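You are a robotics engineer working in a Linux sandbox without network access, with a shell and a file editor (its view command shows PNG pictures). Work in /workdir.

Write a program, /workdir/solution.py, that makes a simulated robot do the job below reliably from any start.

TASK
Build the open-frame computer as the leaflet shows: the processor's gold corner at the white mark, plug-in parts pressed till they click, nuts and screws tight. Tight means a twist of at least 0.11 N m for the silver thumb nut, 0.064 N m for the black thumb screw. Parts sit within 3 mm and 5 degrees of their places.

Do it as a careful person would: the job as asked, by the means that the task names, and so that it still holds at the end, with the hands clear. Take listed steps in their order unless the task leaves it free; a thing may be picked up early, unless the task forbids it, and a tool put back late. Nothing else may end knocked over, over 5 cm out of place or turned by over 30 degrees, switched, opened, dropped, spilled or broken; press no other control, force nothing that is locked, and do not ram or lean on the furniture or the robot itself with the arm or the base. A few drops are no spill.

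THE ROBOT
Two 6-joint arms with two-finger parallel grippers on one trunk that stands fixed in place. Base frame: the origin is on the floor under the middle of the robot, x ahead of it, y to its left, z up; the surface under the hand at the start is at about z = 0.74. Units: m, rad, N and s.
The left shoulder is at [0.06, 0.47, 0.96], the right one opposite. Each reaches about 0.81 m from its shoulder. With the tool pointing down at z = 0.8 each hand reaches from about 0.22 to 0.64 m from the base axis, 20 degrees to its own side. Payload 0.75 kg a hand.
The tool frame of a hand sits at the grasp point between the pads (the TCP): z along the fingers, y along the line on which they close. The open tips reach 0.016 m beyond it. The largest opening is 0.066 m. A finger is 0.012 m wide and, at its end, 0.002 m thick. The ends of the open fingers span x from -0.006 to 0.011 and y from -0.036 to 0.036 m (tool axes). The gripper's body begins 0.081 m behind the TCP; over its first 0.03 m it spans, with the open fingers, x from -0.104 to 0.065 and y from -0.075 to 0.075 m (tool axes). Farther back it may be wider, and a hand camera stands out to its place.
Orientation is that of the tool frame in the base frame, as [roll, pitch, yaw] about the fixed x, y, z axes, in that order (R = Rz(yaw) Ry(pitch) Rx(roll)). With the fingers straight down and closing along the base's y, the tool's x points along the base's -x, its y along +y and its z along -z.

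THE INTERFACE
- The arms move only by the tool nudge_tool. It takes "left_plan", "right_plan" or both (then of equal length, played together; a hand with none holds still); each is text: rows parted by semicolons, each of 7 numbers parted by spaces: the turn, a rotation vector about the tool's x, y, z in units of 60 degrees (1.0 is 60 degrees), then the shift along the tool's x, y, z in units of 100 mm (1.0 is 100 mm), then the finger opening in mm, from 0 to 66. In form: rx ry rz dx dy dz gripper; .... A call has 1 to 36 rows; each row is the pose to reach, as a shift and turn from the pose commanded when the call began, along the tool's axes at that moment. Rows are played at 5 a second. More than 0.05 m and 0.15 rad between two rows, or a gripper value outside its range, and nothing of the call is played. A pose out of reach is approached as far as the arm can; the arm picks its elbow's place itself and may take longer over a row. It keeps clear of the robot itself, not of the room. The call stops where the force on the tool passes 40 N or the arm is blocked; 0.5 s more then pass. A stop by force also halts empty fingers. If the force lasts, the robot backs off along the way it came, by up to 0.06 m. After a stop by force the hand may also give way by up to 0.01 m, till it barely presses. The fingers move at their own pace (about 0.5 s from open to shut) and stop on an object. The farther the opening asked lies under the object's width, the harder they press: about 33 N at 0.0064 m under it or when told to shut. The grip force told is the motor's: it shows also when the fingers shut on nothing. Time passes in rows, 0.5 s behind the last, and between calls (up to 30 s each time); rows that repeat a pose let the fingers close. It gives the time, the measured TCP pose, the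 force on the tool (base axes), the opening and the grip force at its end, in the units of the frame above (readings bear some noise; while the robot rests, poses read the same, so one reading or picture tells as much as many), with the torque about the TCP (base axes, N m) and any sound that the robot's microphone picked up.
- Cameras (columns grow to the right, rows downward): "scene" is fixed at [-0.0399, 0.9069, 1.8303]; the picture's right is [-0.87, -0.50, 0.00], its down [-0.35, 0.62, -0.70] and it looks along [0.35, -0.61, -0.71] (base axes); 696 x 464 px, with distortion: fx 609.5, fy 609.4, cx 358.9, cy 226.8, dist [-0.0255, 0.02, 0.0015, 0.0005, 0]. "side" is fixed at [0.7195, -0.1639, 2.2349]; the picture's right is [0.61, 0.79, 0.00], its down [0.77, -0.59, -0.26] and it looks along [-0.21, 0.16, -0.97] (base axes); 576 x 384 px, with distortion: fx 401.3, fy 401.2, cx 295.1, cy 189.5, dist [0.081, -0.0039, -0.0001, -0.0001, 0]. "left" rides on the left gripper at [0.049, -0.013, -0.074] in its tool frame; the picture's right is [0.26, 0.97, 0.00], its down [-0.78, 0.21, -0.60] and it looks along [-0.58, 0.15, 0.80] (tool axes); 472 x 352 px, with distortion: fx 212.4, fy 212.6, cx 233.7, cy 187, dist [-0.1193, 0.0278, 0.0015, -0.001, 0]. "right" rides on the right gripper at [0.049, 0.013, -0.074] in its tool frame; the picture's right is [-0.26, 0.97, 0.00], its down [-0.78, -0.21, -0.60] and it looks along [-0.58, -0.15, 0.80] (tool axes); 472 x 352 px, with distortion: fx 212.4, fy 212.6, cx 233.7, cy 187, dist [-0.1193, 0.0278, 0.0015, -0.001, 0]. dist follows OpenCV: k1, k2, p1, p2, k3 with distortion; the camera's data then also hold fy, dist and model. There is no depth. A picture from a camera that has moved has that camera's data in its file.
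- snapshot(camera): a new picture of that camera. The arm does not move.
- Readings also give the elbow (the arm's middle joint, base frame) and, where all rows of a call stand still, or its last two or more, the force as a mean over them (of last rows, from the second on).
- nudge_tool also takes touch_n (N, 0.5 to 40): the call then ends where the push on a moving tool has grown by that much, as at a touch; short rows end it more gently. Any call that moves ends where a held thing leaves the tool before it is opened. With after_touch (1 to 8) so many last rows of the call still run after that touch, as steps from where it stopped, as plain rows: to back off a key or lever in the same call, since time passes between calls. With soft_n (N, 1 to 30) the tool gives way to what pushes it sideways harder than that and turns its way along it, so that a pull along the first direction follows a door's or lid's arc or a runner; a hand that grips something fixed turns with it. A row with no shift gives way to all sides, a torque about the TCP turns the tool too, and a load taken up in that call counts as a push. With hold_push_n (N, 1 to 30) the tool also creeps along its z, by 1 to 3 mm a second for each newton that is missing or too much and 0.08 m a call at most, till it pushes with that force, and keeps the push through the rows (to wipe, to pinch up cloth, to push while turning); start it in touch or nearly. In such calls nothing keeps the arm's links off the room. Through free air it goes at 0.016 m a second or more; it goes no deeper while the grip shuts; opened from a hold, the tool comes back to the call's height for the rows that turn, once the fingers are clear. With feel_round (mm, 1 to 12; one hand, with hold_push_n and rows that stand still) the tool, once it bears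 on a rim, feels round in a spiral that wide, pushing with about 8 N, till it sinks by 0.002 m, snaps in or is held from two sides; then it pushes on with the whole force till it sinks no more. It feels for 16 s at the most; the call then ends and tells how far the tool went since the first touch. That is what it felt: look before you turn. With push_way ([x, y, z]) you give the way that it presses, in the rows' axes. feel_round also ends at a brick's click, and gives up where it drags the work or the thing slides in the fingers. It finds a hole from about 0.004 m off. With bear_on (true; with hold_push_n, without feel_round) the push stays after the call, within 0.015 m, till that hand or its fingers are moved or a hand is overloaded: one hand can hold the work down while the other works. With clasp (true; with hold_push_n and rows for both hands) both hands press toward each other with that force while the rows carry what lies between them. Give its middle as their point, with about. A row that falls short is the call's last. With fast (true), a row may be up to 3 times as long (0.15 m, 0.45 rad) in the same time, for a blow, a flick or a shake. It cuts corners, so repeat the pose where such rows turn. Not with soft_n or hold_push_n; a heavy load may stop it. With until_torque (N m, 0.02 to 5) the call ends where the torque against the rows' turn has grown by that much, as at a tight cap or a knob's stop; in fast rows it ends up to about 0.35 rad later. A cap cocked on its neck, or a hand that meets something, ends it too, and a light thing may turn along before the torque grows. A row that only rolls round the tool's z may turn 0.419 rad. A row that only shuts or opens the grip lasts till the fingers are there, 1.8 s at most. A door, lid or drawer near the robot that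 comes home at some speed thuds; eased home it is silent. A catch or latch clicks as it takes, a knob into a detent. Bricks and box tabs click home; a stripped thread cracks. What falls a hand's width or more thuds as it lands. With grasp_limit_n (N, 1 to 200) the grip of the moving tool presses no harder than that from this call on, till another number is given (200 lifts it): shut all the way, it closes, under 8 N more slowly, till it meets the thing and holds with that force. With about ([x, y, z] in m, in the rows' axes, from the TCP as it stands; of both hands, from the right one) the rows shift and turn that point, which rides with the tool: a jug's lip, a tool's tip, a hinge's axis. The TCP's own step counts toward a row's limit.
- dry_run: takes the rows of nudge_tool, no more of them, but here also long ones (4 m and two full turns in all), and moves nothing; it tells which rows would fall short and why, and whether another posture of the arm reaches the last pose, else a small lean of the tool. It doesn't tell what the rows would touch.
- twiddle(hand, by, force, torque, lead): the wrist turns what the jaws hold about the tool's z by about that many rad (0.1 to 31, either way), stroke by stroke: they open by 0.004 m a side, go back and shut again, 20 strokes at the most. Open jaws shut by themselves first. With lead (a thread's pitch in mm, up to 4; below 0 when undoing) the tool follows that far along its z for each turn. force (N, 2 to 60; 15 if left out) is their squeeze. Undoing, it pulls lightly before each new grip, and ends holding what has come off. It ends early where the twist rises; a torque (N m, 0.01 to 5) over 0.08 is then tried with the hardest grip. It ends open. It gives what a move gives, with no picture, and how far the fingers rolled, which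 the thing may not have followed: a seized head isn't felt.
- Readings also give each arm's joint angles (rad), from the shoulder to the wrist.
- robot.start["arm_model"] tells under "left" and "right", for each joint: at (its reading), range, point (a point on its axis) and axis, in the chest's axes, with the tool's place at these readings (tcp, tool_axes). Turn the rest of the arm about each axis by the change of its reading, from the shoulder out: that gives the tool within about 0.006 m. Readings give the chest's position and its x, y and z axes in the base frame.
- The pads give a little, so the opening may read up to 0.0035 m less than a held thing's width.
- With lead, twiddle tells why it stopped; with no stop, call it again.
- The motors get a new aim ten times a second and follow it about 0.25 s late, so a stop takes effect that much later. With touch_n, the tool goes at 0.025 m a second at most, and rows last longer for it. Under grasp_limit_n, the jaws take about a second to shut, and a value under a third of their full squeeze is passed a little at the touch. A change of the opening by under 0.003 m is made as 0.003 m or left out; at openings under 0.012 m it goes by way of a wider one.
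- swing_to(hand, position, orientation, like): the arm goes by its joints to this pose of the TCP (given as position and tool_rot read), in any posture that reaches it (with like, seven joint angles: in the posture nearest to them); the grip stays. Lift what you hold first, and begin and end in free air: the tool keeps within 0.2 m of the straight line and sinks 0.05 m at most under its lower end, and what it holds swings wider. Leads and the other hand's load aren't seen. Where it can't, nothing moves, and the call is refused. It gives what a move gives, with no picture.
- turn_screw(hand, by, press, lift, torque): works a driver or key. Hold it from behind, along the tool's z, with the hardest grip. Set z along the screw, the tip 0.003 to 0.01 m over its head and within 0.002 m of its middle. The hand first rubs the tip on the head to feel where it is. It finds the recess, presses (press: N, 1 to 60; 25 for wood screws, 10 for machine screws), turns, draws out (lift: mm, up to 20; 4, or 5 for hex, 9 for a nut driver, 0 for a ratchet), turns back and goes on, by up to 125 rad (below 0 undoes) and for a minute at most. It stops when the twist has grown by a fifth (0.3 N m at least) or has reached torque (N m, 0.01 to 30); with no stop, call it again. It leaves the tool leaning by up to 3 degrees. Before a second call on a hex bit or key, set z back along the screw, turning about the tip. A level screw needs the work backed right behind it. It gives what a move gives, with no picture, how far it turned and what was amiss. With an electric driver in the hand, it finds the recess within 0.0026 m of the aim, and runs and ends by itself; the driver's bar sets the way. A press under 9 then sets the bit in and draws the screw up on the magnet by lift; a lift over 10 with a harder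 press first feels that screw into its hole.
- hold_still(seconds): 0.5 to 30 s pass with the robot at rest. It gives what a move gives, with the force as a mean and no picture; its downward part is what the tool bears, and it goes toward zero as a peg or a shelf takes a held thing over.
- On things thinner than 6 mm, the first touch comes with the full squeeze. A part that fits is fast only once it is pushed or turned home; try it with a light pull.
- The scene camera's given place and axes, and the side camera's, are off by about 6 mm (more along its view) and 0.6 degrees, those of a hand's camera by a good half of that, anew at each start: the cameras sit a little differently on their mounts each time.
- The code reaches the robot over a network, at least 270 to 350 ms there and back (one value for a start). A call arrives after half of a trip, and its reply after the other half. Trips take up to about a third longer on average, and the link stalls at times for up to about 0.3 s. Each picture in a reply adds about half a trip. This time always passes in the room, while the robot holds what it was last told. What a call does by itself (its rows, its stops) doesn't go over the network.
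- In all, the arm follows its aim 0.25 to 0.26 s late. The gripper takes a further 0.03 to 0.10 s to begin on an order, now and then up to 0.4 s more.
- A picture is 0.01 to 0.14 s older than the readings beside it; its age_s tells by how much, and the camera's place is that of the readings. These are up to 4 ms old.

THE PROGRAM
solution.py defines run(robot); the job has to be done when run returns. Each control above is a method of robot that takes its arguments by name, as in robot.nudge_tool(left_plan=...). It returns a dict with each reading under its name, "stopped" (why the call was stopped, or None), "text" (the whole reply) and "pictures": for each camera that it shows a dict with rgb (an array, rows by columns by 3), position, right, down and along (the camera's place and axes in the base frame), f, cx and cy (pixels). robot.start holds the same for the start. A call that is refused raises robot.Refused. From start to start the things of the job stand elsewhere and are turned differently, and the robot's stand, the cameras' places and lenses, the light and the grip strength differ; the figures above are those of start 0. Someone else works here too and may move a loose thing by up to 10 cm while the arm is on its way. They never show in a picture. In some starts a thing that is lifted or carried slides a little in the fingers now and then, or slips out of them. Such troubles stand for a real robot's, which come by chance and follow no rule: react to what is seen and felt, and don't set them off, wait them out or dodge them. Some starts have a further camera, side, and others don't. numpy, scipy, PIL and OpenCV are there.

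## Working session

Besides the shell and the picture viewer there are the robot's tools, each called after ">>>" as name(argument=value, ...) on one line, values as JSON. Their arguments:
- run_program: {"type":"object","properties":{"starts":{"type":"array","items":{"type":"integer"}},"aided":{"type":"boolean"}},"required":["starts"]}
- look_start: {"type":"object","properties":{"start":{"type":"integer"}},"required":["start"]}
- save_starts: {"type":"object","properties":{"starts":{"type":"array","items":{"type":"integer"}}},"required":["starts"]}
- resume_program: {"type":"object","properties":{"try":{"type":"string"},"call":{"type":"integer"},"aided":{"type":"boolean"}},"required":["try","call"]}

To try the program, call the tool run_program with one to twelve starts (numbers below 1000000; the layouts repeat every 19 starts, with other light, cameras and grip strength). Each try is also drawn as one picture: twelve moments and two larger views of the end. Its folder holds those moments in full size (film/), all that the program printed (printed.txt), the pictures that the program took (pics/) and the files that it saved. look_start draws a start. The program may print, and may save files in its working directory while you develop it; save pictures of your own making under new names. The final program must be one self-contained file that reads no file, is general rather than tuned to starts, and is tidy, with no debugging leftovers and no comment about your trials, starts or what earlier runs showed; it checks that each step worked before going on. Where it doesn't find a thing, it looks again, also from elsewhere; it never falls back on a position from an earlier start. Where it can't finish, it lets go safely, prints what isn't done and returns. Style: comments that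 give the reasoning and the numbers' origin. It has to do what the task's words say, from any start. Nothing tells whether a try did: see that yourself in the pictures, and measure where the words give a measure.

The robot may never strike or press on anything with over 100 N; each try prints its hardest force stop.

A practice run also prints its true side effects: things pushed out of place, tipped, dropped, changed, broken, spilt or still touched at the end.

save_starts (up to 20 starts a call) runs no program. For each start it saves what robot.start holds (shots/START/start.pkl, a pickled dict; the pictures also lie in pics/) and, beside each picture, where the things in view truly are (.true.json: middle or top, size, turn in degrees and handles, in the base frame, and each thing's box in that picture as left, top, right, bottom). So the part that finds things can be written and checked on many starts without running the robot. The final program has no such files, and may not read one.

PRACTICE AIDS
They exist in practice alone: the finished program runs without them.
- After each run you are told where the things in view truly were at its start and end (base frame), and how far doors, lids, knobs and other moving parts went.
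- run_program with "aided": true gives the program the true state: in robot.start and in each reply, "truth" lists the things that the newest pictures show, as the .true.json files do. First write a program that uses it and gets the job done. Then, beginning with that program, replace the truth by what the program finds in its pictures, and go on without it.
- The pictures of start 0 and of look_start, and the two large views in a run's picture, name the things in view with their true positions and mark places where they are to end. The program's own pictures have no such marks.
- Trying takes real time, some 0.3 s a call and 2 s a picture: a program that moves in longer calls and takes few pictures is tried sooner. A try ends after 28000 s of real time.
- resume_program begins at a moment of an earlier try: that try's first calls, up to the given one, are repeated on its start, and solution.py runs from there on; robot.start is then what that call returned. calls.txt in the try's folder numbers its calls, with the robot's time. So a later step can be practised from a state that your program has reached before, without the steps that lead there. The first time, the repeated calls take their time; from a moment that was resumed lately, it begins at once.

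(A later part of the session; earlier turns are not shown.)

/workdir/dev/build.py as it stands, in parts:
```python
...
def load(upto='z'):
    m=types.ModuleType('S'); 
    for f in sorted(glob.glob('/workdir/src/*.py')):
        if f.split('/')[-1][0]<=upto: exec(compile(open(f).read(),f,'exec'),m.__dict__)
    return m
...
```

```bash
cd /workdir; cat src/c_parts.py
```

```text
# ----------------------------------------------------------------------------------------------
# The things. Sizes (mm) are measured from close pictures. Each is drawn as it stands in the
# finished computer: x away from the robot, the cards' rail toward -y, the origin at its foot.
# ----------------------------------------------------------------------------------------------

def slot(length, inner, outer, top):
    """A white slot along y."""
    return fence('white', inner, length - 2, outer - inner, (18.7, top)) + box('grey', inner, length - 2, (18.7, 20.7))


def crosswise(solids):
    return [(points[:, [1, 0, 2]], material) for points, material in solids]


def bracket(y):
    """A card's metal end plate, and the tab on it whose screw hole lies at y."""
    return placed(box('metal', (-1.8, 18.2), (-9.5, 12.5), (104.5, 106)) + box('metal', (-1.8, 18.2), (12.5, 13.5), (8.4, 106))
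                  + rod('black', (8.1, 0), 2.8, (104.4, 106.1), sides=12), (0, y, 0))


def fan_housing(sides=24):
    """A square with a round hole, cut into convex pieces."""
    a = np.arange(sides + 1) * 2 * np.pi / sides
    way = np.c_[np.cos(a), np.sin(a)]
    inner, outer = way * 43.1 + (0, 46), way / np.abs(way).max(1, keepdims=True) * 46 + (0, 46)
    return sum((prism('white', [*inner[k:k + 2], *outer[k:k + 2]], (-12.5, 12.5), axis=0) for k in range(sides)), [])


def cradle(thickness):
    """Two posts that hold a card upright, and the bar that it stands on."""
    return (box('mat', (-7.2, -4.3), 6, (6, 43)) + box('mat', (thickness + 1, thickness + 4), 6, (6, 43))
            + box('mat', (-1, thickness), 6, (6, 19.7)))


# The frame's origin lies on the table under the middle of the processor's socket.
FRAME = Shape(
    box('metal', (-78.9, 183), (-139.8, 184.4), (0, 8.8)) + box('board', (-69.2, 173), (-101.4, 141.5), (10.4, 18.7))
    + box('grey', 23.5, 23.5, (18.7, 21.2)) + box('gold', 17.8, 17.8, (21.2, 21.4))
    + mirrored(box('white', (20.7, 23.6), (11.7, 23.6), (21.2, 24)) + box('white', (11.7, 20.7), (20.7, 23.6), (21.2, 24)), 0, 1)
    + mirrored(rod('metal', (0, 44), 5.4, (18.7, 23.6)) + rod('metal', (0, 44), 1.9, (23, 36.7), sides=12), 1)
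    + prism('white', [(-39, 39), (-21.1, 39), (-39, 21.1)], (18.7, 18.9))
    + placed(rod('white', (-43.9, 30), 2.8, (18.7, 23.8), sides=12) + box('grey', (-62.7, -52.7), (25, 35.1), (18.7, 23.8)),
             *[(0, -13 * k, 0) for k in range(7)])
    + placed(box('blue', 11.1, 39.6, (18.7, 21.3))
             + mirrored(box('black', 14.4, (41.2, 43.3), (18.7, 24.7))
                        + mirrored(box('black', (11.5, 14.4), (30, 41.2), (18.7, 24.7)), 0), 1), (53, 0, 0))
    + placed(slot(48, 2.8, 4.3, 25.8), (90, -8, 0)) + placed(slot(16.1, 2.8, 4.3, 25.8), (153, -39.8, 0))
    + placed(crosswise(slot(69.3, 2, 4.5, 24.7)) + mirrored(box('white', (67.2, 69.8), 1.2, (18.7, 33.9)), 0),
             (5, 92.2, 0), (5, 118.2, 0))
    + box('metal', (114.6, 155.1), (85.2, 125.2), (18.7, 23.3)) + box('metal', (-62, 44.9), (-102.7, -81.6), (18.7, 45.6))
    + placed(fence('black', 36.3, 4.7, 3.6, (9, 29.4)), (115, 166.1, 0))
    + box('metal', (67, 183), (-128.5, -106.7), (111.3, 123))
    + placed(box('metal', 5.7, 6.5, (9, 111.3)), (74, -117.6, 0), (176.8, -117.6, 0))
    + placed(rod('black', (0, -116.6), 2, (123, 123.1), sides=12), (98, 0, 0), (160.5, 0, 0))
    + placed(rod('white', (0, 0), 3.4, (18.7, 19.2), sides=12), *itertools.product((-62.8, 69.8, 166.7), (-69.8, 135.1), [0])))

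LEFT_TRAY = Shape(
    box('mat', 150, 115, (0, 6)) + placed(box('mat', 12, 12, (6, 14)), (-115, 55, 0))
    + placed(fence('mat', 13.8, 47.6, 2.2, (6, 17.2)), (10, 50, 0)) + placed(fence('mat', 17.8, 18.5, 2, (6, 13)), (114.5, 50, 0))
    + placed(fence('mat', 36.5, 4.8, 2, (6, 26.4)), (100, -75, 0))
    + placed(mirrored(box('mat', 14.5, (41.5, 43.5), (6, 9)) + mirrored(box('mat', (12.5, 14.5), (31, 41.5), (6, 9)), 0), 1), (-55, 55, 0))
    + placed(fence('mat', 68.8, 1.8, 1.8, (6, 15.2)), (-50, -40, 0), (-50, -88, 0)))

RIGHT_TRAY = Shape(
    box('mat', 150, 115, (0, 6)) + placed(box('mat', 11.8, 34.8, (6, 17)), (-115.8, -55, 0))
    + placed(rod('mat', (0, 0), 1.6, (6, 13.5), sides=8), (-120, 85, 0), (-120, 35, 0))
    + placed(box('mat', 16, 30, (6, 14)), (-50, 45, 0))
    + placed(cradle(12.6), (20.1, -59.8, 0), (20.1, 25.5, 0)) + placed(cradle(33.9), (90.6, -56.9, 0), (90.6, 82.8, 0)))

PROCESSOR = Shape(
    box('board', 20, 20, (0, 1.8)) + prism('gold', [(-20, 20), (-20, 10), (-10, 20)], (0.5, 1.9))
    + prism('metal', [(17.1, 17.1), (17.1, -17.1), (-17.1, -17.1), (-17.1, 10.4), (-10.4, 17.1)], (1.6, 5)))

SOCKET_FRAME = Shape(mirrored(box('red', (18.5, 27), 55, (0, 6)), 0)
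                     + mirrored(box('red', 18.5, (18.5, 55), (0, 6)) + rod('black', (0, 44), 2.6, (5, 6.1), sides=12), 1))

NUT = Shape(rod('metal', (0, 0), 8.9, (4, 14)) + rod('metal', (0, 0), 5.1, (0.1, 4), end_radius=8.9)
            + rod('black', (0, 0), 2, (0, 14.1), sides=12))

SHIELD = Shape(box('gold', 11, 40, (0, 5.5)) + placed(box('gold', 1, 40, (5.5, 13)), *[(5 * k, 0, 0) for k in range(-2, 3)]))

MEMORY = Shape(box('board', 66.6, 0.8, (0, 35.3)) + box('navy', 62.1, 3.5, (9.4, 39.3)) + box('white', 51, 3.4, (39.3, 39.5)))

COOLER = Shape(
    box('fins', 22, 46, (34, 119)) + box('grey', 22, 46, (119, 120.5)) + box('copper', 17, 17, (0, 12))
    + placed(mirrored(rod('copper', (0, 26), 3, (120.5, 122), sides=12) + rod('copper', (0, 26), 2.8, (22.6, 34), sides=8)
                      + prism('copper', [(14, 12), (15.2, 10.5), (28.8, 22.6), (23.2, 24.6)], (-2.8, 2.8), axis=0), 1),
             (-11, 0, 0), (0, 0, 0), (11, 0, 0))
    + mirrored(box('black', (-51, -12), (46.5, 49.5), (28, 63)) + box('black', (-51, -22), (36, 46.5), (28, 31))
               + box('black', (-51, -49), (39, 46.5), (31, 63)), 1))

FAN = Shape(fan_housing() + rod('white', (0, 46), 16.9, (-11.3, 12.5), axis=0) + rod('sky', (0, 46), 42, (-6.2, 2.5), axis=0))

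SOUND_CARD = Shape(bracket(-76.8) + box('teal', (-2.8, -0.8), (-57.4, 47.9), (16.7, 79)) + box('gold', 0.85, 12.5, (0, 8.6))
                   + box('black', 0.8, (-63.3, 49.6), (8.6, 80.5)) + box('teal', (0.8, 12.4), (-60.6, 49.6), (13, 80.5)))

GRAPHICS_CARD = Shape(
    bracket(-108.6) + box('orange', (-3, -0.8), (-89.4, 74.6), (16.8, 104.8)) + box('black', 0.8, (-95.1, 75.5), (8.6, 106))
    + box('orange', (0.8, 33.6), (-92.2, 75.5), (12.8, 105.5)) + box('gold', 0.85, 45, (0, 8.6))
    + rod('black', (0, 59.3), 39.9, (30, 33.7), axis=0, sides=24) + rod('orange', (0, 59.3), 15.3, (30, 33.9), axis=0))

SCREW = Shape(rod('black', (0, 0), 6.8, (13.4, 23)) + rod('black', (0, 0), 4, (9.4, 13.4), sides=12)
              + rod('metal', (0, 0), 1.9, (0.2, 9.4), sides=12))

DISK = Shape(box('purple', 35, 3.5, (0, 100)) + box('white', 27.6, 3.6, (37.2, 88.5)))

# Two bystanders that are tall enough to be in the way: an A3 sheet that leans back by 30 degrees, and a cloth.
LEAFLET = Shape(prism('white', [(0, 0), (148, 257), (152, 255), (150, 0)], (-212, 212), axis=1))
CLOTH = Shape(rod('teal', (0, 0), 105, (0, 45)) + rod('teal', (0, 0), 105, (45, 90), end_radius=60))

# In the base frame: the table, and the plate that the arms stand on with their two pedestals.
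TABLE_TOP = Shape(box('wood', (200, 1050), 800, (700, 740)))
STAND = Shape(box('hand', (-50, 188), 640, (740, 832))
              + mirrored(rod('hand', (60, 470), 110, (832, 850)) + rod('hand', (60, 470), 65, (850, 990)), 1))

# The hand in its tool frame; the finger is drawn shut, on the +y side.
FINGER = ([(np.array([(-1.1, 0, 16), (9.3, 0, 16), (-1.1, 0.2, 16), (9.3, 0.2, 16), (-22.9, 6, -45), (26.5, 6, -45),
                      (20.6, 28.7, -45), (-19, 28.7, -45)]), 'hand')]
          + rod('hand', (16.7, -51.4), 11.5, (6.1, 24.7), axis=1) + box('hand', (-23, 22), (6.5, 25), (-81, -45)))
TIP = Z * 16 * MM
PAD = box('hand', (-6, 10), (0, 3), (8, 16))
BODY = Shape(box('hand', (-20, 25), 76, (-104, -80)) + box('hand', (25, 68), 30, (-100, -70))
             + box('hand', (-32, 17), 22, (-130, -82)) + box('hand', (-110, -32), 27, (-138, -95))
             + rod('hand', (0, 0), 33, (-230, -130), sides=8))


@functools.lru_cache(maxsize=8)
def fingers(opening_mm):
    return Shape(mirrored(placed(FINGER, (0, opening_mm / 2, 0)), 1))


# hand is the hand's pose in the part's frame as it shuts, carried the same once the part is off the table.
Grip = collections.namedtuple('Grip', 'hand carried width price')


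def pinch(point, across, width, way=-Z, swing=45, beyond=6, price=0.0):
    """Grips on a point (mm) that close along across, and come along way or up to swing degrees off it.

    The tips reach beyond mm past the point.
    """
    grips = []
    for angle, side in itertools.product(np.arange(-swing, swing + 1, 7.5), (1, -1)):
        y, z = side * unit(across), turn(unit(across) * angle * DEG) @ unit(way)
        hand = pose(np.c_[np.cross(y, z), y, z], np.array(point) * MM) @ at(0, 0, beyond - 16)
        if beyond == 0:  # Then it is the corners of a leaning hand's tips that come down to the point.
            hand = moved(hand, -unit(way) * max(np.array([-6, 6]) * (hand[:3, 0] @ unit(way))) * MM)
        grips.append(Grip(hand, hand, width * MM, price + (angle / 40) ** 2))
    return grips


def round_grips(height, width, beyond, length):
    """Grips on the thick end of a nut or screw: from all sides when it stands, and to 5.2 mm under its axis when it lies.

    Beside a wall a finger may only find room nearer to the thin end, with the hand leaning away, or at the two ends.
    """
    def round_axis(grips, angles):
        return [grip._replace(hand=hand, carried=hand) for grip in grips for hand in pose(rz(np.array(angles))) @ grip.hand]

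    return (round_axis(pinch((0, 0, height), X, width, swing=30, beyond=beyond), range(0, 180, 15))
            + pinch((5.2, 0, height), Y, width, X, 60, 0) + pinch((5.2, 0, height - 3), Y, width, X, 45, 0, 1)
            + round_axis(pinch((2.8, 0, height), Y, width, X, 45, 0, 1.5), (-20, 20))
            + [grip for aside in (-2.5, 0, 2.5) for grip in pinch((5.2, aside, length / 2), Z, length, X, 15, 0, 2 + abs(aside) / 3)])


def dangling(point, centre, across, width, ways, beyond, leans=(0,)):
    """Grips so far from the centre of mass that the part swings down under them when it is lifted.

    On a thin tab the hand may also lean out of its plane.
    """
    down = np.subtract(centre, point) * (1 - np.abs(across))
    hung = itertools.cycle(pinch(point, across, width, down, 0, beyond))
    grips = zip((grip for way in ways for grip in pinch(point, across, width, way, 45, beyond, 1.0)), hung)
    return [Grip(turned(grip.hand, grip.hand[:3, 0] * lean * DEG, np.array(point) * MM), last.hand, grip.width,
                 grip.price + (lean / 15) ** 2) for grip, last in grips for lean in leans]


class Part:
    """A kind of thing.

    rests are its own directions that may point up when it lies loose, stands those in which it
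    may be set down to change the grip, and likes the turns that leave it as it was.
    """

    def __init__(self, shape, mass=0.0, rests=(Z,), stands=(Z,), centre=None, grips=(), likes=(), round=False):
        self.shape, self.mass, self.loose, self.round = shape, mass, mass > 0, round
        self.rests, self.stands, self.grips = np.array(rests), stands, grips
        self.centre = shape.centre if centre is None else np.array(centre) * MM
        self.likes = np.array([np.eye(4), *(turned(np.eye(4), w, shape.centre) for w in likes)])

    def cloud(self):
        return self.shape.cloud(max(3 * MM, self.shape.radius / 11))


HALF_TURN = [Z * np.pi]
PARTS = {
    'frame': Part(FRAME), 'left tray': Part(LEFT_TRAY), 'right tray': Part(RIGHT_TRAY),
    'leaflet': Part(LEAFLET), 'cloth': Part(CLOTH, round=True),
    'processor': Part(PROCESSOR, 0.03, grips=pinch((0, 0, 1.4), X, 37, beyond=0) + pinch((0, 0, 1.4), Y, 37, beyond=0)),
    'socket frame': Part(SOCKET_FRAME, 0.03, grips=pinch((0, 0, 3), X, 54, beyond=4) + pinch((0, 0, 1.4), X, 54, beyond=0, price=1),
                         likes=HALF_TURN),
    'nut': Part(NUT, 0.02, stands=(Z, -X), centre=(0, 0, 8), grips=round_grips(8.8, 17.4, 4, 14), round=True),
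    'heat shield': Part(SHIELD, 0.03, (Z, X), grips=pinch((0, 0, 8), X, 22, beyond=4), likes=HALF_TURN),
    'memory': Part(MEMORY, 0.04, (Z, Y), (), grips=pinch((0, 0, 28), Y, 7, beyond=10), likes=HALF_TURN),
    'cooler': Part(COOLER, 0.3, (unit([0.89, 0, -0.45]), Z, Y, -Y, -X, -Z, unit([0.64, 0, 0.77])), (Y, -Y, -Z, Z), (0, 0, 68),
                   pinch((0, 0, 100), X, 44, beyond=12) + pinch((0, 0, 50), X, 44, Z, 30, 12, 0.5)
                   + pinch((0, 20, 84), X, 44, -Y, 45, 12, 0.5) + pinch((0, -20, 84), X, 44, Y, 45, 12, 0.5)
                   + dangling((0, 0, 5), (0, 0, 68), Y, 34, [unit([-1, 0, 0.5])], 5)),
    'fan': Part(FAN, 0.08, (Z, X, -X), grips=pinch((0, 0, 88), X, 25, beyond=4), likes=[X * np.pi / 2 * k for k in (1, 2, 3)]),
    'sound card': Part(SOUND_CARD, 0.1, (Z, X, -X, -Y), (-Y,), (5, -10, 48), pinch((4.8, -5, 64), X, 15.2, beyond=12)
                       + dangling((8.5, -77.5, 105.2), (5, -10, 48), Z, 1.5, [X, -X], 5, (-20, 0, 20))),
    'graphics card': Part(GRAPHICS_CARD, 0.3, (X, -X, Z, -Y, unit([1, 0, 1]), unit([-1, 0, 1]), unit([-1, 0, 2])), (-Y,), (15, -10, 58),
                          pinch((15.3, -8, 85), X, 36.6, beyond=12) + pinch((15.3, -32, 82), X, 36.6, beyond=12, price=0.5)
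                          + dangling((8.5, -109.3, 105.2), (15, -10, 58), Z, 1.5, [X, -X], 5, (-20, 0, 20))),
    'screw': Part(SCREW, 0.01, stands=(-X,), centre=(0, 0, 17), grips=round_grips(18, 14, 3, 23), round=True),
    'disk': Part(DISK, 0.06, (Z, Y), (), grips=pinch((0, 0, 82), Y, 7, beyond=12), likes=HALF_TURN)}
```

```bash
cd /workdir; grep -h "truth memory module" runs/*/log.txt | awk '{print}' | cut -c1-120 | grep "0.77[0-9]\]\|0.78[0-9]\]" | head -5; for f in runs/*/log.txt; do r=$(grep "truth memory module" $f | tail -2 | cut -c1-100); [ -n "$r" ] && echo "$f" && echo "$r"; done | tail -90
```

```text
438 1265    truth memory module 1.27e+03 [0.36 0.081 0.783] -89 1 [0.763 0.804]
438 1265    truth memory module 1.27e+03 [0.362 0.232 0.765] -90 0 [0.746 0.785]
172 383    truth memory module 383 [0.36 0.08 0.784] -89 4 [0.763 0.805]
172 383    truth memory module 383 [0.374 0.227 0.765] -84 0 [0.746 0.785]
300 648    truth memory module 648 [0.36 0.079 0.783] -89 7 [0.762 0.804]
runs/022_start103/log.txt
438 1265    truth memory module 1.27e+03 [0.36 0.081 0.783] -89 1 [0.763 0.804]
438 1265    truth memory module 1.27e+03 [0.362 0.232 0.765] -90 0 [0.746 0.785]
runs/022_start111/log.txt
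371 790    truth memory module 790 [0.36 0.079 0.783] -89 7 [0.762 0.804]
371 790    truth memory module 790 [0.36 0.107 0.783] -90 2 [0.763 0.802]
runs/022_start97/log.txt
275 646    truth memory module 646 [0.36 0.029 0.779] 90 5 [0.76 0.799]
275 646    truth memory module 646 [0.36 0.056 0.783] -90 2 [0.763 0.803]
```

```bash
cd /workdir; cut -c1-170 runs/022_start103/log.txt | grep -v "settle\|fits\|looked\|refit\|seek\| ring " | sed -n 1,200p
```

```text
27 101 marks n1.43@275,-295 s0.56@263,-347 s0.48@282,-305 s0.39@343,-315 n0.37@247,-242 s0.32@264,-406 n0.31@260,-348 n0.28@263,-403 s0.22@255,-247
28 106 MARK surveyed
28 106 not found []
28 106 STEP processor
28 106 LEG processor left 2.05 True [-0.013 -0.114 -0.993] [0.001 -0.13 -0.991] [0.35 -0.012 0.762] [0.001 0 1] True
30 110 confirm processor 0.603
37 125 shut 35.3 37
39 126 lifted 35.3 [-0.3 -0 2.9 0.5 -1.1 -0.8]
44 145 over [-1 -4 29.7] 1.1 [3.5 -7.5 -0.4] 32.9
51 157 hover [-1.2 1 5.2] 0.582 [0.2 -1 -1.9] 32.9
52 161 down [-0.2 2.4 -0] 0.485 [-3.9 7.3 2] 32.9
54 161 seen [-0 3.9 -0.2] 0.715 [-3.9 7.3 2] 32.9
62 174 hover [0.7 -1.6 10.6] 0.253 [2.6 -6.7 -2.9] 32.9
63 179 down [-1 2.3 1.1] 0.765 [-4 5.2 -0.6] 32.9
65 179 seen [-0.9 3.2 0.4] 1 [-4 5.2 -0.6] 32.9
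71 189 hover [-0.7 -0.6 10.8] 0.106 [-0.5 0.7 -2.7] 32.9
72 193 down [-2.6 0.8 0.2] 0.389 [-0.7 2.2 0.8] 32.9
74 193 seen [-2.4 1.7 -0.1] 1.46 [-0.7 2.2 0.8] 32.9
75 197 slid [0.3 2.6 -1] 0.411 [-0.8 3.5 1.2] 32.9
77 197 home? [-0 2.8 -0.9] 0.22 [-0.8 3.5 1.2] 32.9
82 204 let go [-0.1 4.5 -1.5] 1.3
82 204    truth processor 204 [0.355 -0.007 0.765] -89 4 [0.761 0.769]
82 204    truth processor 204 [0.355 -0.007 0.765] -89 4 [0.761 0.769]
82 204 TROUBLE processor the processor does not sit in its place
92 230 again 0.73/1.71 0.73/1.68 0.73/1.67
92 230 LEG processor right 1.51 True [-0.015 0.171 -0.985] [-0.001 0.13 -0.991] [0.351 -0.012 0.762] [-0.001 -0 1] True
94 241 confirm processor 0.648
105 261 shut 38.8 37
106 263 TROUBLE processor the processor has slipped out
113 282   * nudge_tool None heard: thud
116 287 again -0.04/-1.06 0.19/-1.13 0.19/-1.16
218 632 TROUBLE processor the processor was not found
228 658 again 0.10/0.62
245 719 TROUBLE processor no way to take the processor to its place
251 736 again 0.35/1.00
339 1040 TROUBLE processor the processor was not found
345 1049 again 0.28/0.37
357 1088 LEG processor right 1.41 True [-0.296 0.125 -0.947] [0.259 0.004 -0.966] [0.351 -0.012 0.762] [0 0.002 1] True
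359 1094 confirm processor 0.232
359 1094 TROUBLE processor the processor is not where it was
361 1097 FAILED processor Trouble('the processor could not be fitted')
364 1107 MARK processor
364 1107 TOOK processor 1e+03 real 1.63e+03
364 1107 STEP heat shield
364 1107 LEG heat shield left 1.59 True [-0.002 0.263 -0.965] [0.002 -0.257 -0.966] [0.404 -0.012 0.762] [-0 -0.002 1] True
366 1112 confirm heat shield 0.481
373 1126 shut 21.1 22
375 1128 lifted 21.1 [1.2 0.1 0.1 -0.8 1.8 -0.7]
379 1141 over [1.2 -1.6 34.1] 2.54 [4.2 -5.2 -0.6] 21.1
386 1155 hover [1.5 0.8 8.1] 0.312 [5.6 -7 -2.4] 21.1
387 1159 down [-0.8 0.9 1.9] 0.265 [0.1 0.3 3] 21.1
389 1159 seen [-0.8 -0 2.6] 0.525 [0.1 0.3 3] 21.1
390 1163 slid [-0.6 -0 1.2] 0.475 [5.3 -6 3.2] 21.1
391 1165 press 6.5 [-0.64 -0.227 0.743] [6.6 -7.5 9.5]
392 1167   * nudge_tool None heard: snap
392 1167 press 11 [-0.527 -0.758 -0.78] [0.6 0.4 14.3]
396 1174 MARK heat shield
396 1174 TOOK heat shield 66.8 real 1.72e+03
396 1174 STEP memory 1
396 1174 LEG memory 1 left 0.556 True [-0.125 0.005 -0.992] [-0.13 0.001 -0.992] [0.356 0.08 0.76] [0 0.002 1] True
399 1184 confirm memory 1 0.549
407 1198 shut 6.2 7
409 1200 lifted 6.2 [-0.5 0.3 0.4 1.3 -0.5 0.9]
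413 1209 over [-2.9 -4.5 40] 4.26 [1.8 -3.3 -0.1] 6.2
418 1219 hover [-1.5 0.4 18.9] 0.197 [2.6 -2.9 -2.7] 6.2
419 1222 down [0.3 0.4 5.8] 0.245 [3.4 -4.2 3.3] 6.2
425 1242 seen [0.6 1 4.8] 0.604 [-1.2 1.9 0.4] 6.2
426 1246 slid [0.7 1 4.2] 0.307 [-3.2 3.7 5] 6.2
427 1249 press 6.5 [0.3 1.4 3.3] [0.9 -0.7 11.1]
428 1251 press 11 [0.2 1.4 3] [2.4 -2 18.5]
429 1253 press 15.5 [0.4 1 2.4] [6.2 -7.5 25.9]
430 1255 press 20 [0.2 0.9 1.8] [4.1 -4.6 30.5]
431 1258 press 24.5 [-1.1 1.1 -5.7] [3.3 -4.4 30.6]
434 1260 home? [-0.9 1.2 0.5] 2.06 [3.3 -5.2 -2.3] 6.2
438 1265 let go [0.6 -0.1 3] 2.22
438 1265    truth memory module 1.27e+03 [0.36 0.081 0.783] -89 1 [0.763 0.804]
438 1265    truth memory module 1.27e+03 [0.362 0.232 0.765] -90 0 [0.746 0.785]
438 1265    truth memory holder 1.27e+03 [0.412 0.32 0.754] -90 0 [0.74 0.768]
438 1265    truth memory holder 1.27e+03 [0.412 0.32 0.754] -90 0 [0.74 0.768]
441 1277 to press [0.4 0.2 2.9] 1.67
447 1289 press 6.5 [-1.5 -1.4 2.9] [0.3 -2.9 14.3]
448 1291 press 11 [-1.5 -0.3 2.9] [-2.1 4.1 19.7]
449 1294 press 15.5 [-1.5 0.7 2.4] [1.2 -2 29.9]
450 1296 press 20 [-1.6 1.7 1.9] [-0.1 -0.3 36.2]
454 1301 to press [0.5 0.5 1.7] 6.78
454 1301 TROUBLE memory 1 the memory does not sit in its place
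462 1316 again 0.72/1.35 0.73/1.40 0.72/1.24
462 1316 LEG memory 1 left 0.543 True [0.022 -0.152 -0.988] [0 0.002 -1] [0.355 0.081 0.76] [0 0.002 1] True
464 1326 confirm memory 1 0.528
473 1343 shut 6.2 7
475 1345 lifted 6.2 [-1.9 -0 -1.3 2.3 -0.2 0.2]
479 1353 over [-1.8 -2.9 39.7] 1.22 [0.7 -2.1 0.1] 6.2
484 1360 hover [-1.4 -0.2 16.3] 0.00999 [-1.9 2.7 -1.5] 6.2
485 1365 down [-0.1 -0.9 3.9] 0.0429 [-0.6 -0.8 1.1] 6.2
487 1365 seen [-0.3 -1 3.9] 0.649 [-0.6 -0.8 1.1] 6.2
488 1369 slid [-0.4 -1.3 2.2] 0.149 [-0.6 1.5 6.3] 6.2
489 1371 press 6.5 [-0.5 -1 1.4] [-3.2 5.3 9.8]
490 1373   * nudge_tool None heard: snap
490 1373 press 11 [-0.5 -0.5 -3.1] [3.3 -3.1 13.2]
494 1380 MARK memory 1
494 1380 TOOK memory 1 206 real 1.98e+03
494 1380 STEP memory 2
494 1380 LEG memory 2 left 0.574 True [-0.122 -0.023 -0.992] [-0.13 0 -0.991] [0.355 0.106 0.76] [0 0.002 1] True
497 1387 confirm memory 2 0.415
506 1404 shut 6.2 7
508 1406 lifted 6.2 [-1 1 1.6 0.7 -3.1 1]
512 1414 over [-3.1 -3.1 44.1] 6.28 [-3.1 1.8 -0.2] 6.2
515 1419 hover [-0 0.5 18.3] 0.101 [2.6 -1.8 -3.1] 6.2
516 1424 down [-4.7 -0.6 4.6] 0.278 [-3.5 2.1 1.1] 6.2
522 1443 seen [0.7 0.4 4.6] 0.194 [-4.8 4.6 -1.2] 6.2
523 1447 slid [0.8 0.3 3.7] 0.292 [0.1 -0.2 5.3] 6.2
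524 1449 press 6.5 [0.7 0.3 2.4] [2.7 -3 9.2]
525 1452 press 11 [0.548 0.609 0.984] [4.9 -6.1 14.9]
526 1454   * nudge_tool None heard: snap
526 1454 press 15.5 [0.4 0.4 -2.7] [5.7 -5.7 18.2]
530 1461 MARK memory 2
530 1461 TOOK memory 2 80.6 real 2.09e+03
530 1461 STEP cooler
530 1461 LEG cooler left 0.61 True [-0.001 -0.264 -0.964] [0.002 -0.257 -0.966] [0.351 -0.011 0.767] [0 0.002 1] True
532 1466 confirm cooler 0.426
540 1481 shut 43.7 44
542 1483 lifted 43.7 [-0.3 0.7 -1.6 -0.4 -0.1 0.1]
547 1500 over [-0.3 -2.3 38.8] 0.757 [-7.1 9 -6] 43.7
555 1513 hover [0.9 0 8.4] 0.163 [1.5 -1.3 -5.2] 43.7
556 1518 down [-4.1 5.9 -1.4] 1.34 [-6 9.4 -4.5] 43.7
558 1518 seen [-4 6.8 -0.7] 1.48 [-6 9.4 -4.5] 43.7
562 1526 hover [0.1 0.1 9.7] 0.341 [-3.1 5.6 -6.8] 43.7
563 1530 down [-1.4 2.4 -0.5] 0.521 [-3 3.2 -4.3] 43.7
565 1530 seen [-1.5 3.7 0.3] 0.747 [-3 3.2 -4.3] 43.7
572 1543 hover [-0.4 -2.7 13.5] 0.578 [-1.4 3 -4.4] 43.7
579 1557 down [-0.2 0.4 1.4] 0.0695 [6.1 -9.4 2.3] 43.7
581 1557 seen [-0 -0 1.2] 0.303 [6.1 -9.4 2.3] 43.7
582 1562 slid [-0.1 -0 1.2] 0.339 [-2.1 2.5 -2.6] 43.7
583 1564 press 6.5 [-0.215 -0.13 0.897] [3.1 -4.9 8.3]
584 1566 press 11 [-0.693 0.079 0.778] [0.7 -0.2 13.1]
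585 1568   * nudge_tool None heard: snap
585 1568 press 15.5 [-0.565 -0.451 -0.41] [7.8 -12.6 21.8]
589 1575 MARK cooler
589 1575 TOOK cooler 114 real 2.26e+03
589 1575 STEP fan
589 1575 LEG fan left 0.784 True [0.09 0.226 -0.97] [0.003 -0.257 -0.966] [0.315 -0.012 0.827] [0.001 0.002 1] True
591 1582 confirm fan 0.344
600 1597 shut 24.2 25
602 1599 lifted 24.2 [-0.4 -0.9 -3 0.3 -0.2 -0.5]
607 1618 over [-17.8 0 59.9] 0.607 [-2.5 2.6 -3.3] 24.2
614 1633 hover [-1.2 -2 34.7] 0.558 [6.7 -9.1 -0.5] 24.2
619 1645 down [-1.6 1.6 27.9] 0.418 [3.8 -5.4 0.5] 24.2
621 1645 seen [-0.9 -1 27.2] 1.03 [3.8 -5.4 0.5] 24.2
622 1652 slid [-0.9 -0.2 8.1] 0.213 [2.1 -3.9 0.4] 24.2
624 1652 home? [-0.7 -2.7 7.9] 1.75 [2.1 -3.9 0.4] 24.2
625 1657   * nudge_tool None heard: pop
628 1659 let go [-6.3 -1.3 1] 1.41
628 1659    truth cooler fan 1.66e+03 [0.229 -0.002 0.757] -90 103 [0.734 0.779]
628 1659    truth cooler fan 1.66e+03 [0.229 -0.002 0.757] -90 103 [0.734 0.779]
628 1659 TROUBLE fan the fan does not sit in its place
638 1685 again 0.14/-0.36 0.23/-0.23 0.11/-1.06
657 1775 LEG fan right 0.92 True [-0.063 -0.062 -0.996] [-0.006 0.133 -0.991] [0.315 -0.013 0.827] [-0.005 0.003 1] True
660 1792 confirm fan 0.0886
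660 1792 TROUBLE fan the fan is not where it was
669 1811 again 0.25/1.75
765 2187 TROUBLE fan the fan was not found
771 2196 again 0.18/2.39
775 2205 LEG fan left 0.612 True [-0.371 0.291 -0.882] [-0.004 -0.256 -0.967] [0.315 -0.012 0.827] [-0.005 0.003 1] True
777 2211 confirm fan 0.438
783 2222 shut 13 25
783 2222 TROUBLE fan the fingers do not hold the part
791 2235 again 0.09/0.18
797 2253 LEG fan left 0.766 True [-0.382 -0.06 -0.922] [-0.004 -0.256 -0.967] [0.315 -0.012 0.827] [-0.005 0.003 1] True
799 2264 confirm fan 0.00094
799 2264 TROUBLE fan the fan is not where it was
808 2282 again 0.10/-0.50
820 2323 LEG fan left 0.633 True [-0.142 0.147 -0.979] [-0.005 -0.256 -0.967] [0.315 -0.012 0.827] [-0.005 0.003 1] True
822 2335 confirm fan 0.0249
822 2335 TROUBLE fan the fan is not where it was
826 2341 FAILED fan Trouble('the fan could not be fitted')
828 2350 MARK fan
828 2350 TOOK fan 775 real 3.64e+03
828 2350 END [processor fan] [1 1 1 1 -1]
```

```bash
cd /workdir; ls runs; ls runs/022_start103 | head -20; cat dev/show.py; python3 - <<'E'
import json,glob
for s in range(19):
    f=glob.glob(f'shots/{s}/**/*.true.json',recursive=True)
    seen=set()
    for x in f:
        d=json.load(open(x))
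        L=d if isinstance(d,list) else d.get('things',d)
        for t in L:
            if 'memory' in str(t.get('name')):
                seen.add(json.dumps({k:v for k,v in t.items() if k not in('box',)}))
    if s<4:
        print(s); 
        for q in sorted(seen): print('  ',q[:260])
E
```

```text
002_start10
003_start10
004_start10
005_start13
005_start4
005_start9
006_start13
007_start10
007_start13
008_start10
009_start10
010_start0
010_start1
010_start2
010_start3
010_start4
010_start5
010_start6
010_start7
010_start8
010_start9
011_start10
011_start11
011_start12
011_start13
011_start14
011_start15
011_start16
011_start17
011_start18
011_start3
012_start0
012_start1
012_start14
012_start2
013_start0
013_start1
014_start10
014_start29
015_start1
015_start10
016_start10
016_start29
016_start48
017_start0
017_start1
017_start10
017_start16
017_start4
017_start7
018_start11
018_start15
018_start17
018_start18
018_start19
018_start2
018_start23
018_start35
018_start5
018_start6
018_start8
018_start9
020_start57
020_start61
020_start62
020_start63
020_start64
020_start65
020_start66
020_start67
020_start72
020_start73
020_start74
020_start75
021_start9
022_start100
022_start102
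022_start103
022_start109
022_start110
022_start111
022_start112
022_start113
022_start95
022_start96
022_start97
022_start99
calls.pkl
calls.txt
film
film.png
log.txt
pics
printed.txt
solution.py
views.pkl
"""show.py RUN n,n,n [names] [half] : pictures of a run with the fitted models"""
from replay import *
from mock import Mock
import os
S=build.load('z'); _c=os.getcwd(); os.chdir('/tmp'); exec(open('/workdir/dev/wrap.py').read(),S.__dict__); os.chdir(_c)
import replay; replay.S=S
def records(f):
    with open(f,'rb') as h:
        while True:
            try: yield pickle.load(h)
            except EOFError: return
def rundir(r): return r if os.path.isdir(r) else glob.glob(f'/workdir/runs/*{r.split("_")[0]}_start{r.split("_")[1]}')[0]
def views(r): return {v['n']:v for v in records(rundir(r)+'/views.pkl')}
def calls(r): return {c[0]:c for c in records(rundir(r)+'/calls.pkl')}
def bench(r,rec,cls=None):
    B=(cls or getattr(S,'Builder',S.Handler))(Mock(int(rundir(r).split('start')[-1].split('_')[0])%19)); S.restore_state(B,rec['state']); return B,B.arms[rec['side']=='right']
def zoomed(v,p,names,half=.05,size=380):
    px,d=v.project(np.array(p)); r=half*v.f/d; sc=size/2/r; k=4 if sc>3 else 2
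    im=overlay(v,names,k) if names else cv2.resize((255*(v.rgb/255.)**(1/1.4)).astype(np.uint8),None,fx=k,fy=k,interpolation=cv2.INTER_CUBIC); c=(px+.5)*k
    return np.ascontiguousarray(cv2.warpAffine(im,np.array([[sc/k,0,size/2-c[0]*sc/k],[0,sc/k,size/2-c[1]*sc/k]]),(size,size))[::-1,::-1])
def grid(ims,cols=4):
    ims=list(ims)
    while len(ims)%cols and len(ims)>cols: ims.append(ims[0]*0)
    save(np.vstack([np.hstack(ims[i:i+cols]) for i in range(0,len(ims),cols)]))
def label(im,t): cv2.putText(im,str(t),(4,16),0,.55,(255,255,0),1); return im
def truths(r,name):
    for n,c in calls(r).items():
        for t in c[3].get('truth') or []:
            if name in t['name']: yield n,t['centre'],t['yaw'],t['tilt']
if __name__=='__main__':
    ims=[]; names=sys.argv[2].split(','); half=float(sys.argv[3])/1000
    for spec in sys.argv[1].split('+'):
        r,ns=spec.split(':'); V=views(r)
        for n in (min(V,key=lambda k:abs(k-int(x))) for x in ns.split(",")):
            B,arm=bench(r,V[n]); B.link.robot.snapshot=lambda camera:{'pictures':{camera:V[n]['pic']}}
            th=[B.things[k] for k in names]; v=B.refresh(B.glance(arm,*[t for t in th if t.found]))
            nm=[k for k in names if k in v.scene] if len(sys.argv)<5 else []
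            ims.append(label(zoomed(v,S.apply(th[0].T,th[0].part.shape.centre),nm,half) if half else np.ascontiguousarray(overlay(v,nm or [arm.side+' fingers'],1)[::-1,::-1][40:-40,40:-40]),f'{r} {n}'))
    grid(ims,4 if half else 3)
0
   {"name": "memory module", "centre": [0.349, 0.292, 0.765], "size": [0.007, 0.133, 0.039], "yaw": -90.0, "tilt": 0, "foot_top_z": [0.746, 0.785]}
   {"name": "memory module", "centre": [0.35, 0.244, 0.765], "size": [0.007, 0.133, 0.039], "yaw": -90.0, "tilt": 0, "foot_top_z": [0.746, 0.785]}
1
   {"name": "memory holder", "centre": [0.417, 0.226, 0.754], "size": [0.23, 0.3, 0.028], "yaw": -88.0, "tilt": 0, "foot_top_z": [0.74, 0.768]}
   {"name": "memory module", "centre": [0.368, 0.184, 0.765], "size": [0.007, 0.133, 0.039], "yaw": -88.0, "tilt": 0, "foot_top_z": [0.746, 0.785]}
   {"name": "memory module", "centre": [0.37, 0.137, 0.765], "size": [0.007, 0.133, 0.039], "yaw": -88.0, "tilt": 0, "foot_top_z": [0.746, 0.785]}
2
   {"name": "memory module", "centre": [0.362, 0.182, 0.765], "size": [0.007, 0.133, 0.039], "yaw": -90.0, "tilt": 0, "foot_top_z": [0.746, 0.785]}
   {"name": "memory module", "centre": [0.362, 0.23, 0.765], "size": [0.007, 0.133, 0.039], "yaw": -90.0, "tilt": 0, "foot_top_z": [0.746, 0.785]}
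3
   {"name": "memory module", "centre": [0.362, 0.282, 0.765], "size": [0.007, 0.133, 0.039], "yaw": -90.0, "tilt": 0, "foot_top_z": [0.746, 0.785]}
   {"name": "memory module", "centre": [0.362, 0.33, 0.765], "size": [0.007, 0.133, 0.039], "yaw": -90.0, "tilt": 0, "foot_top_z": [0.746, 0.785]}
```

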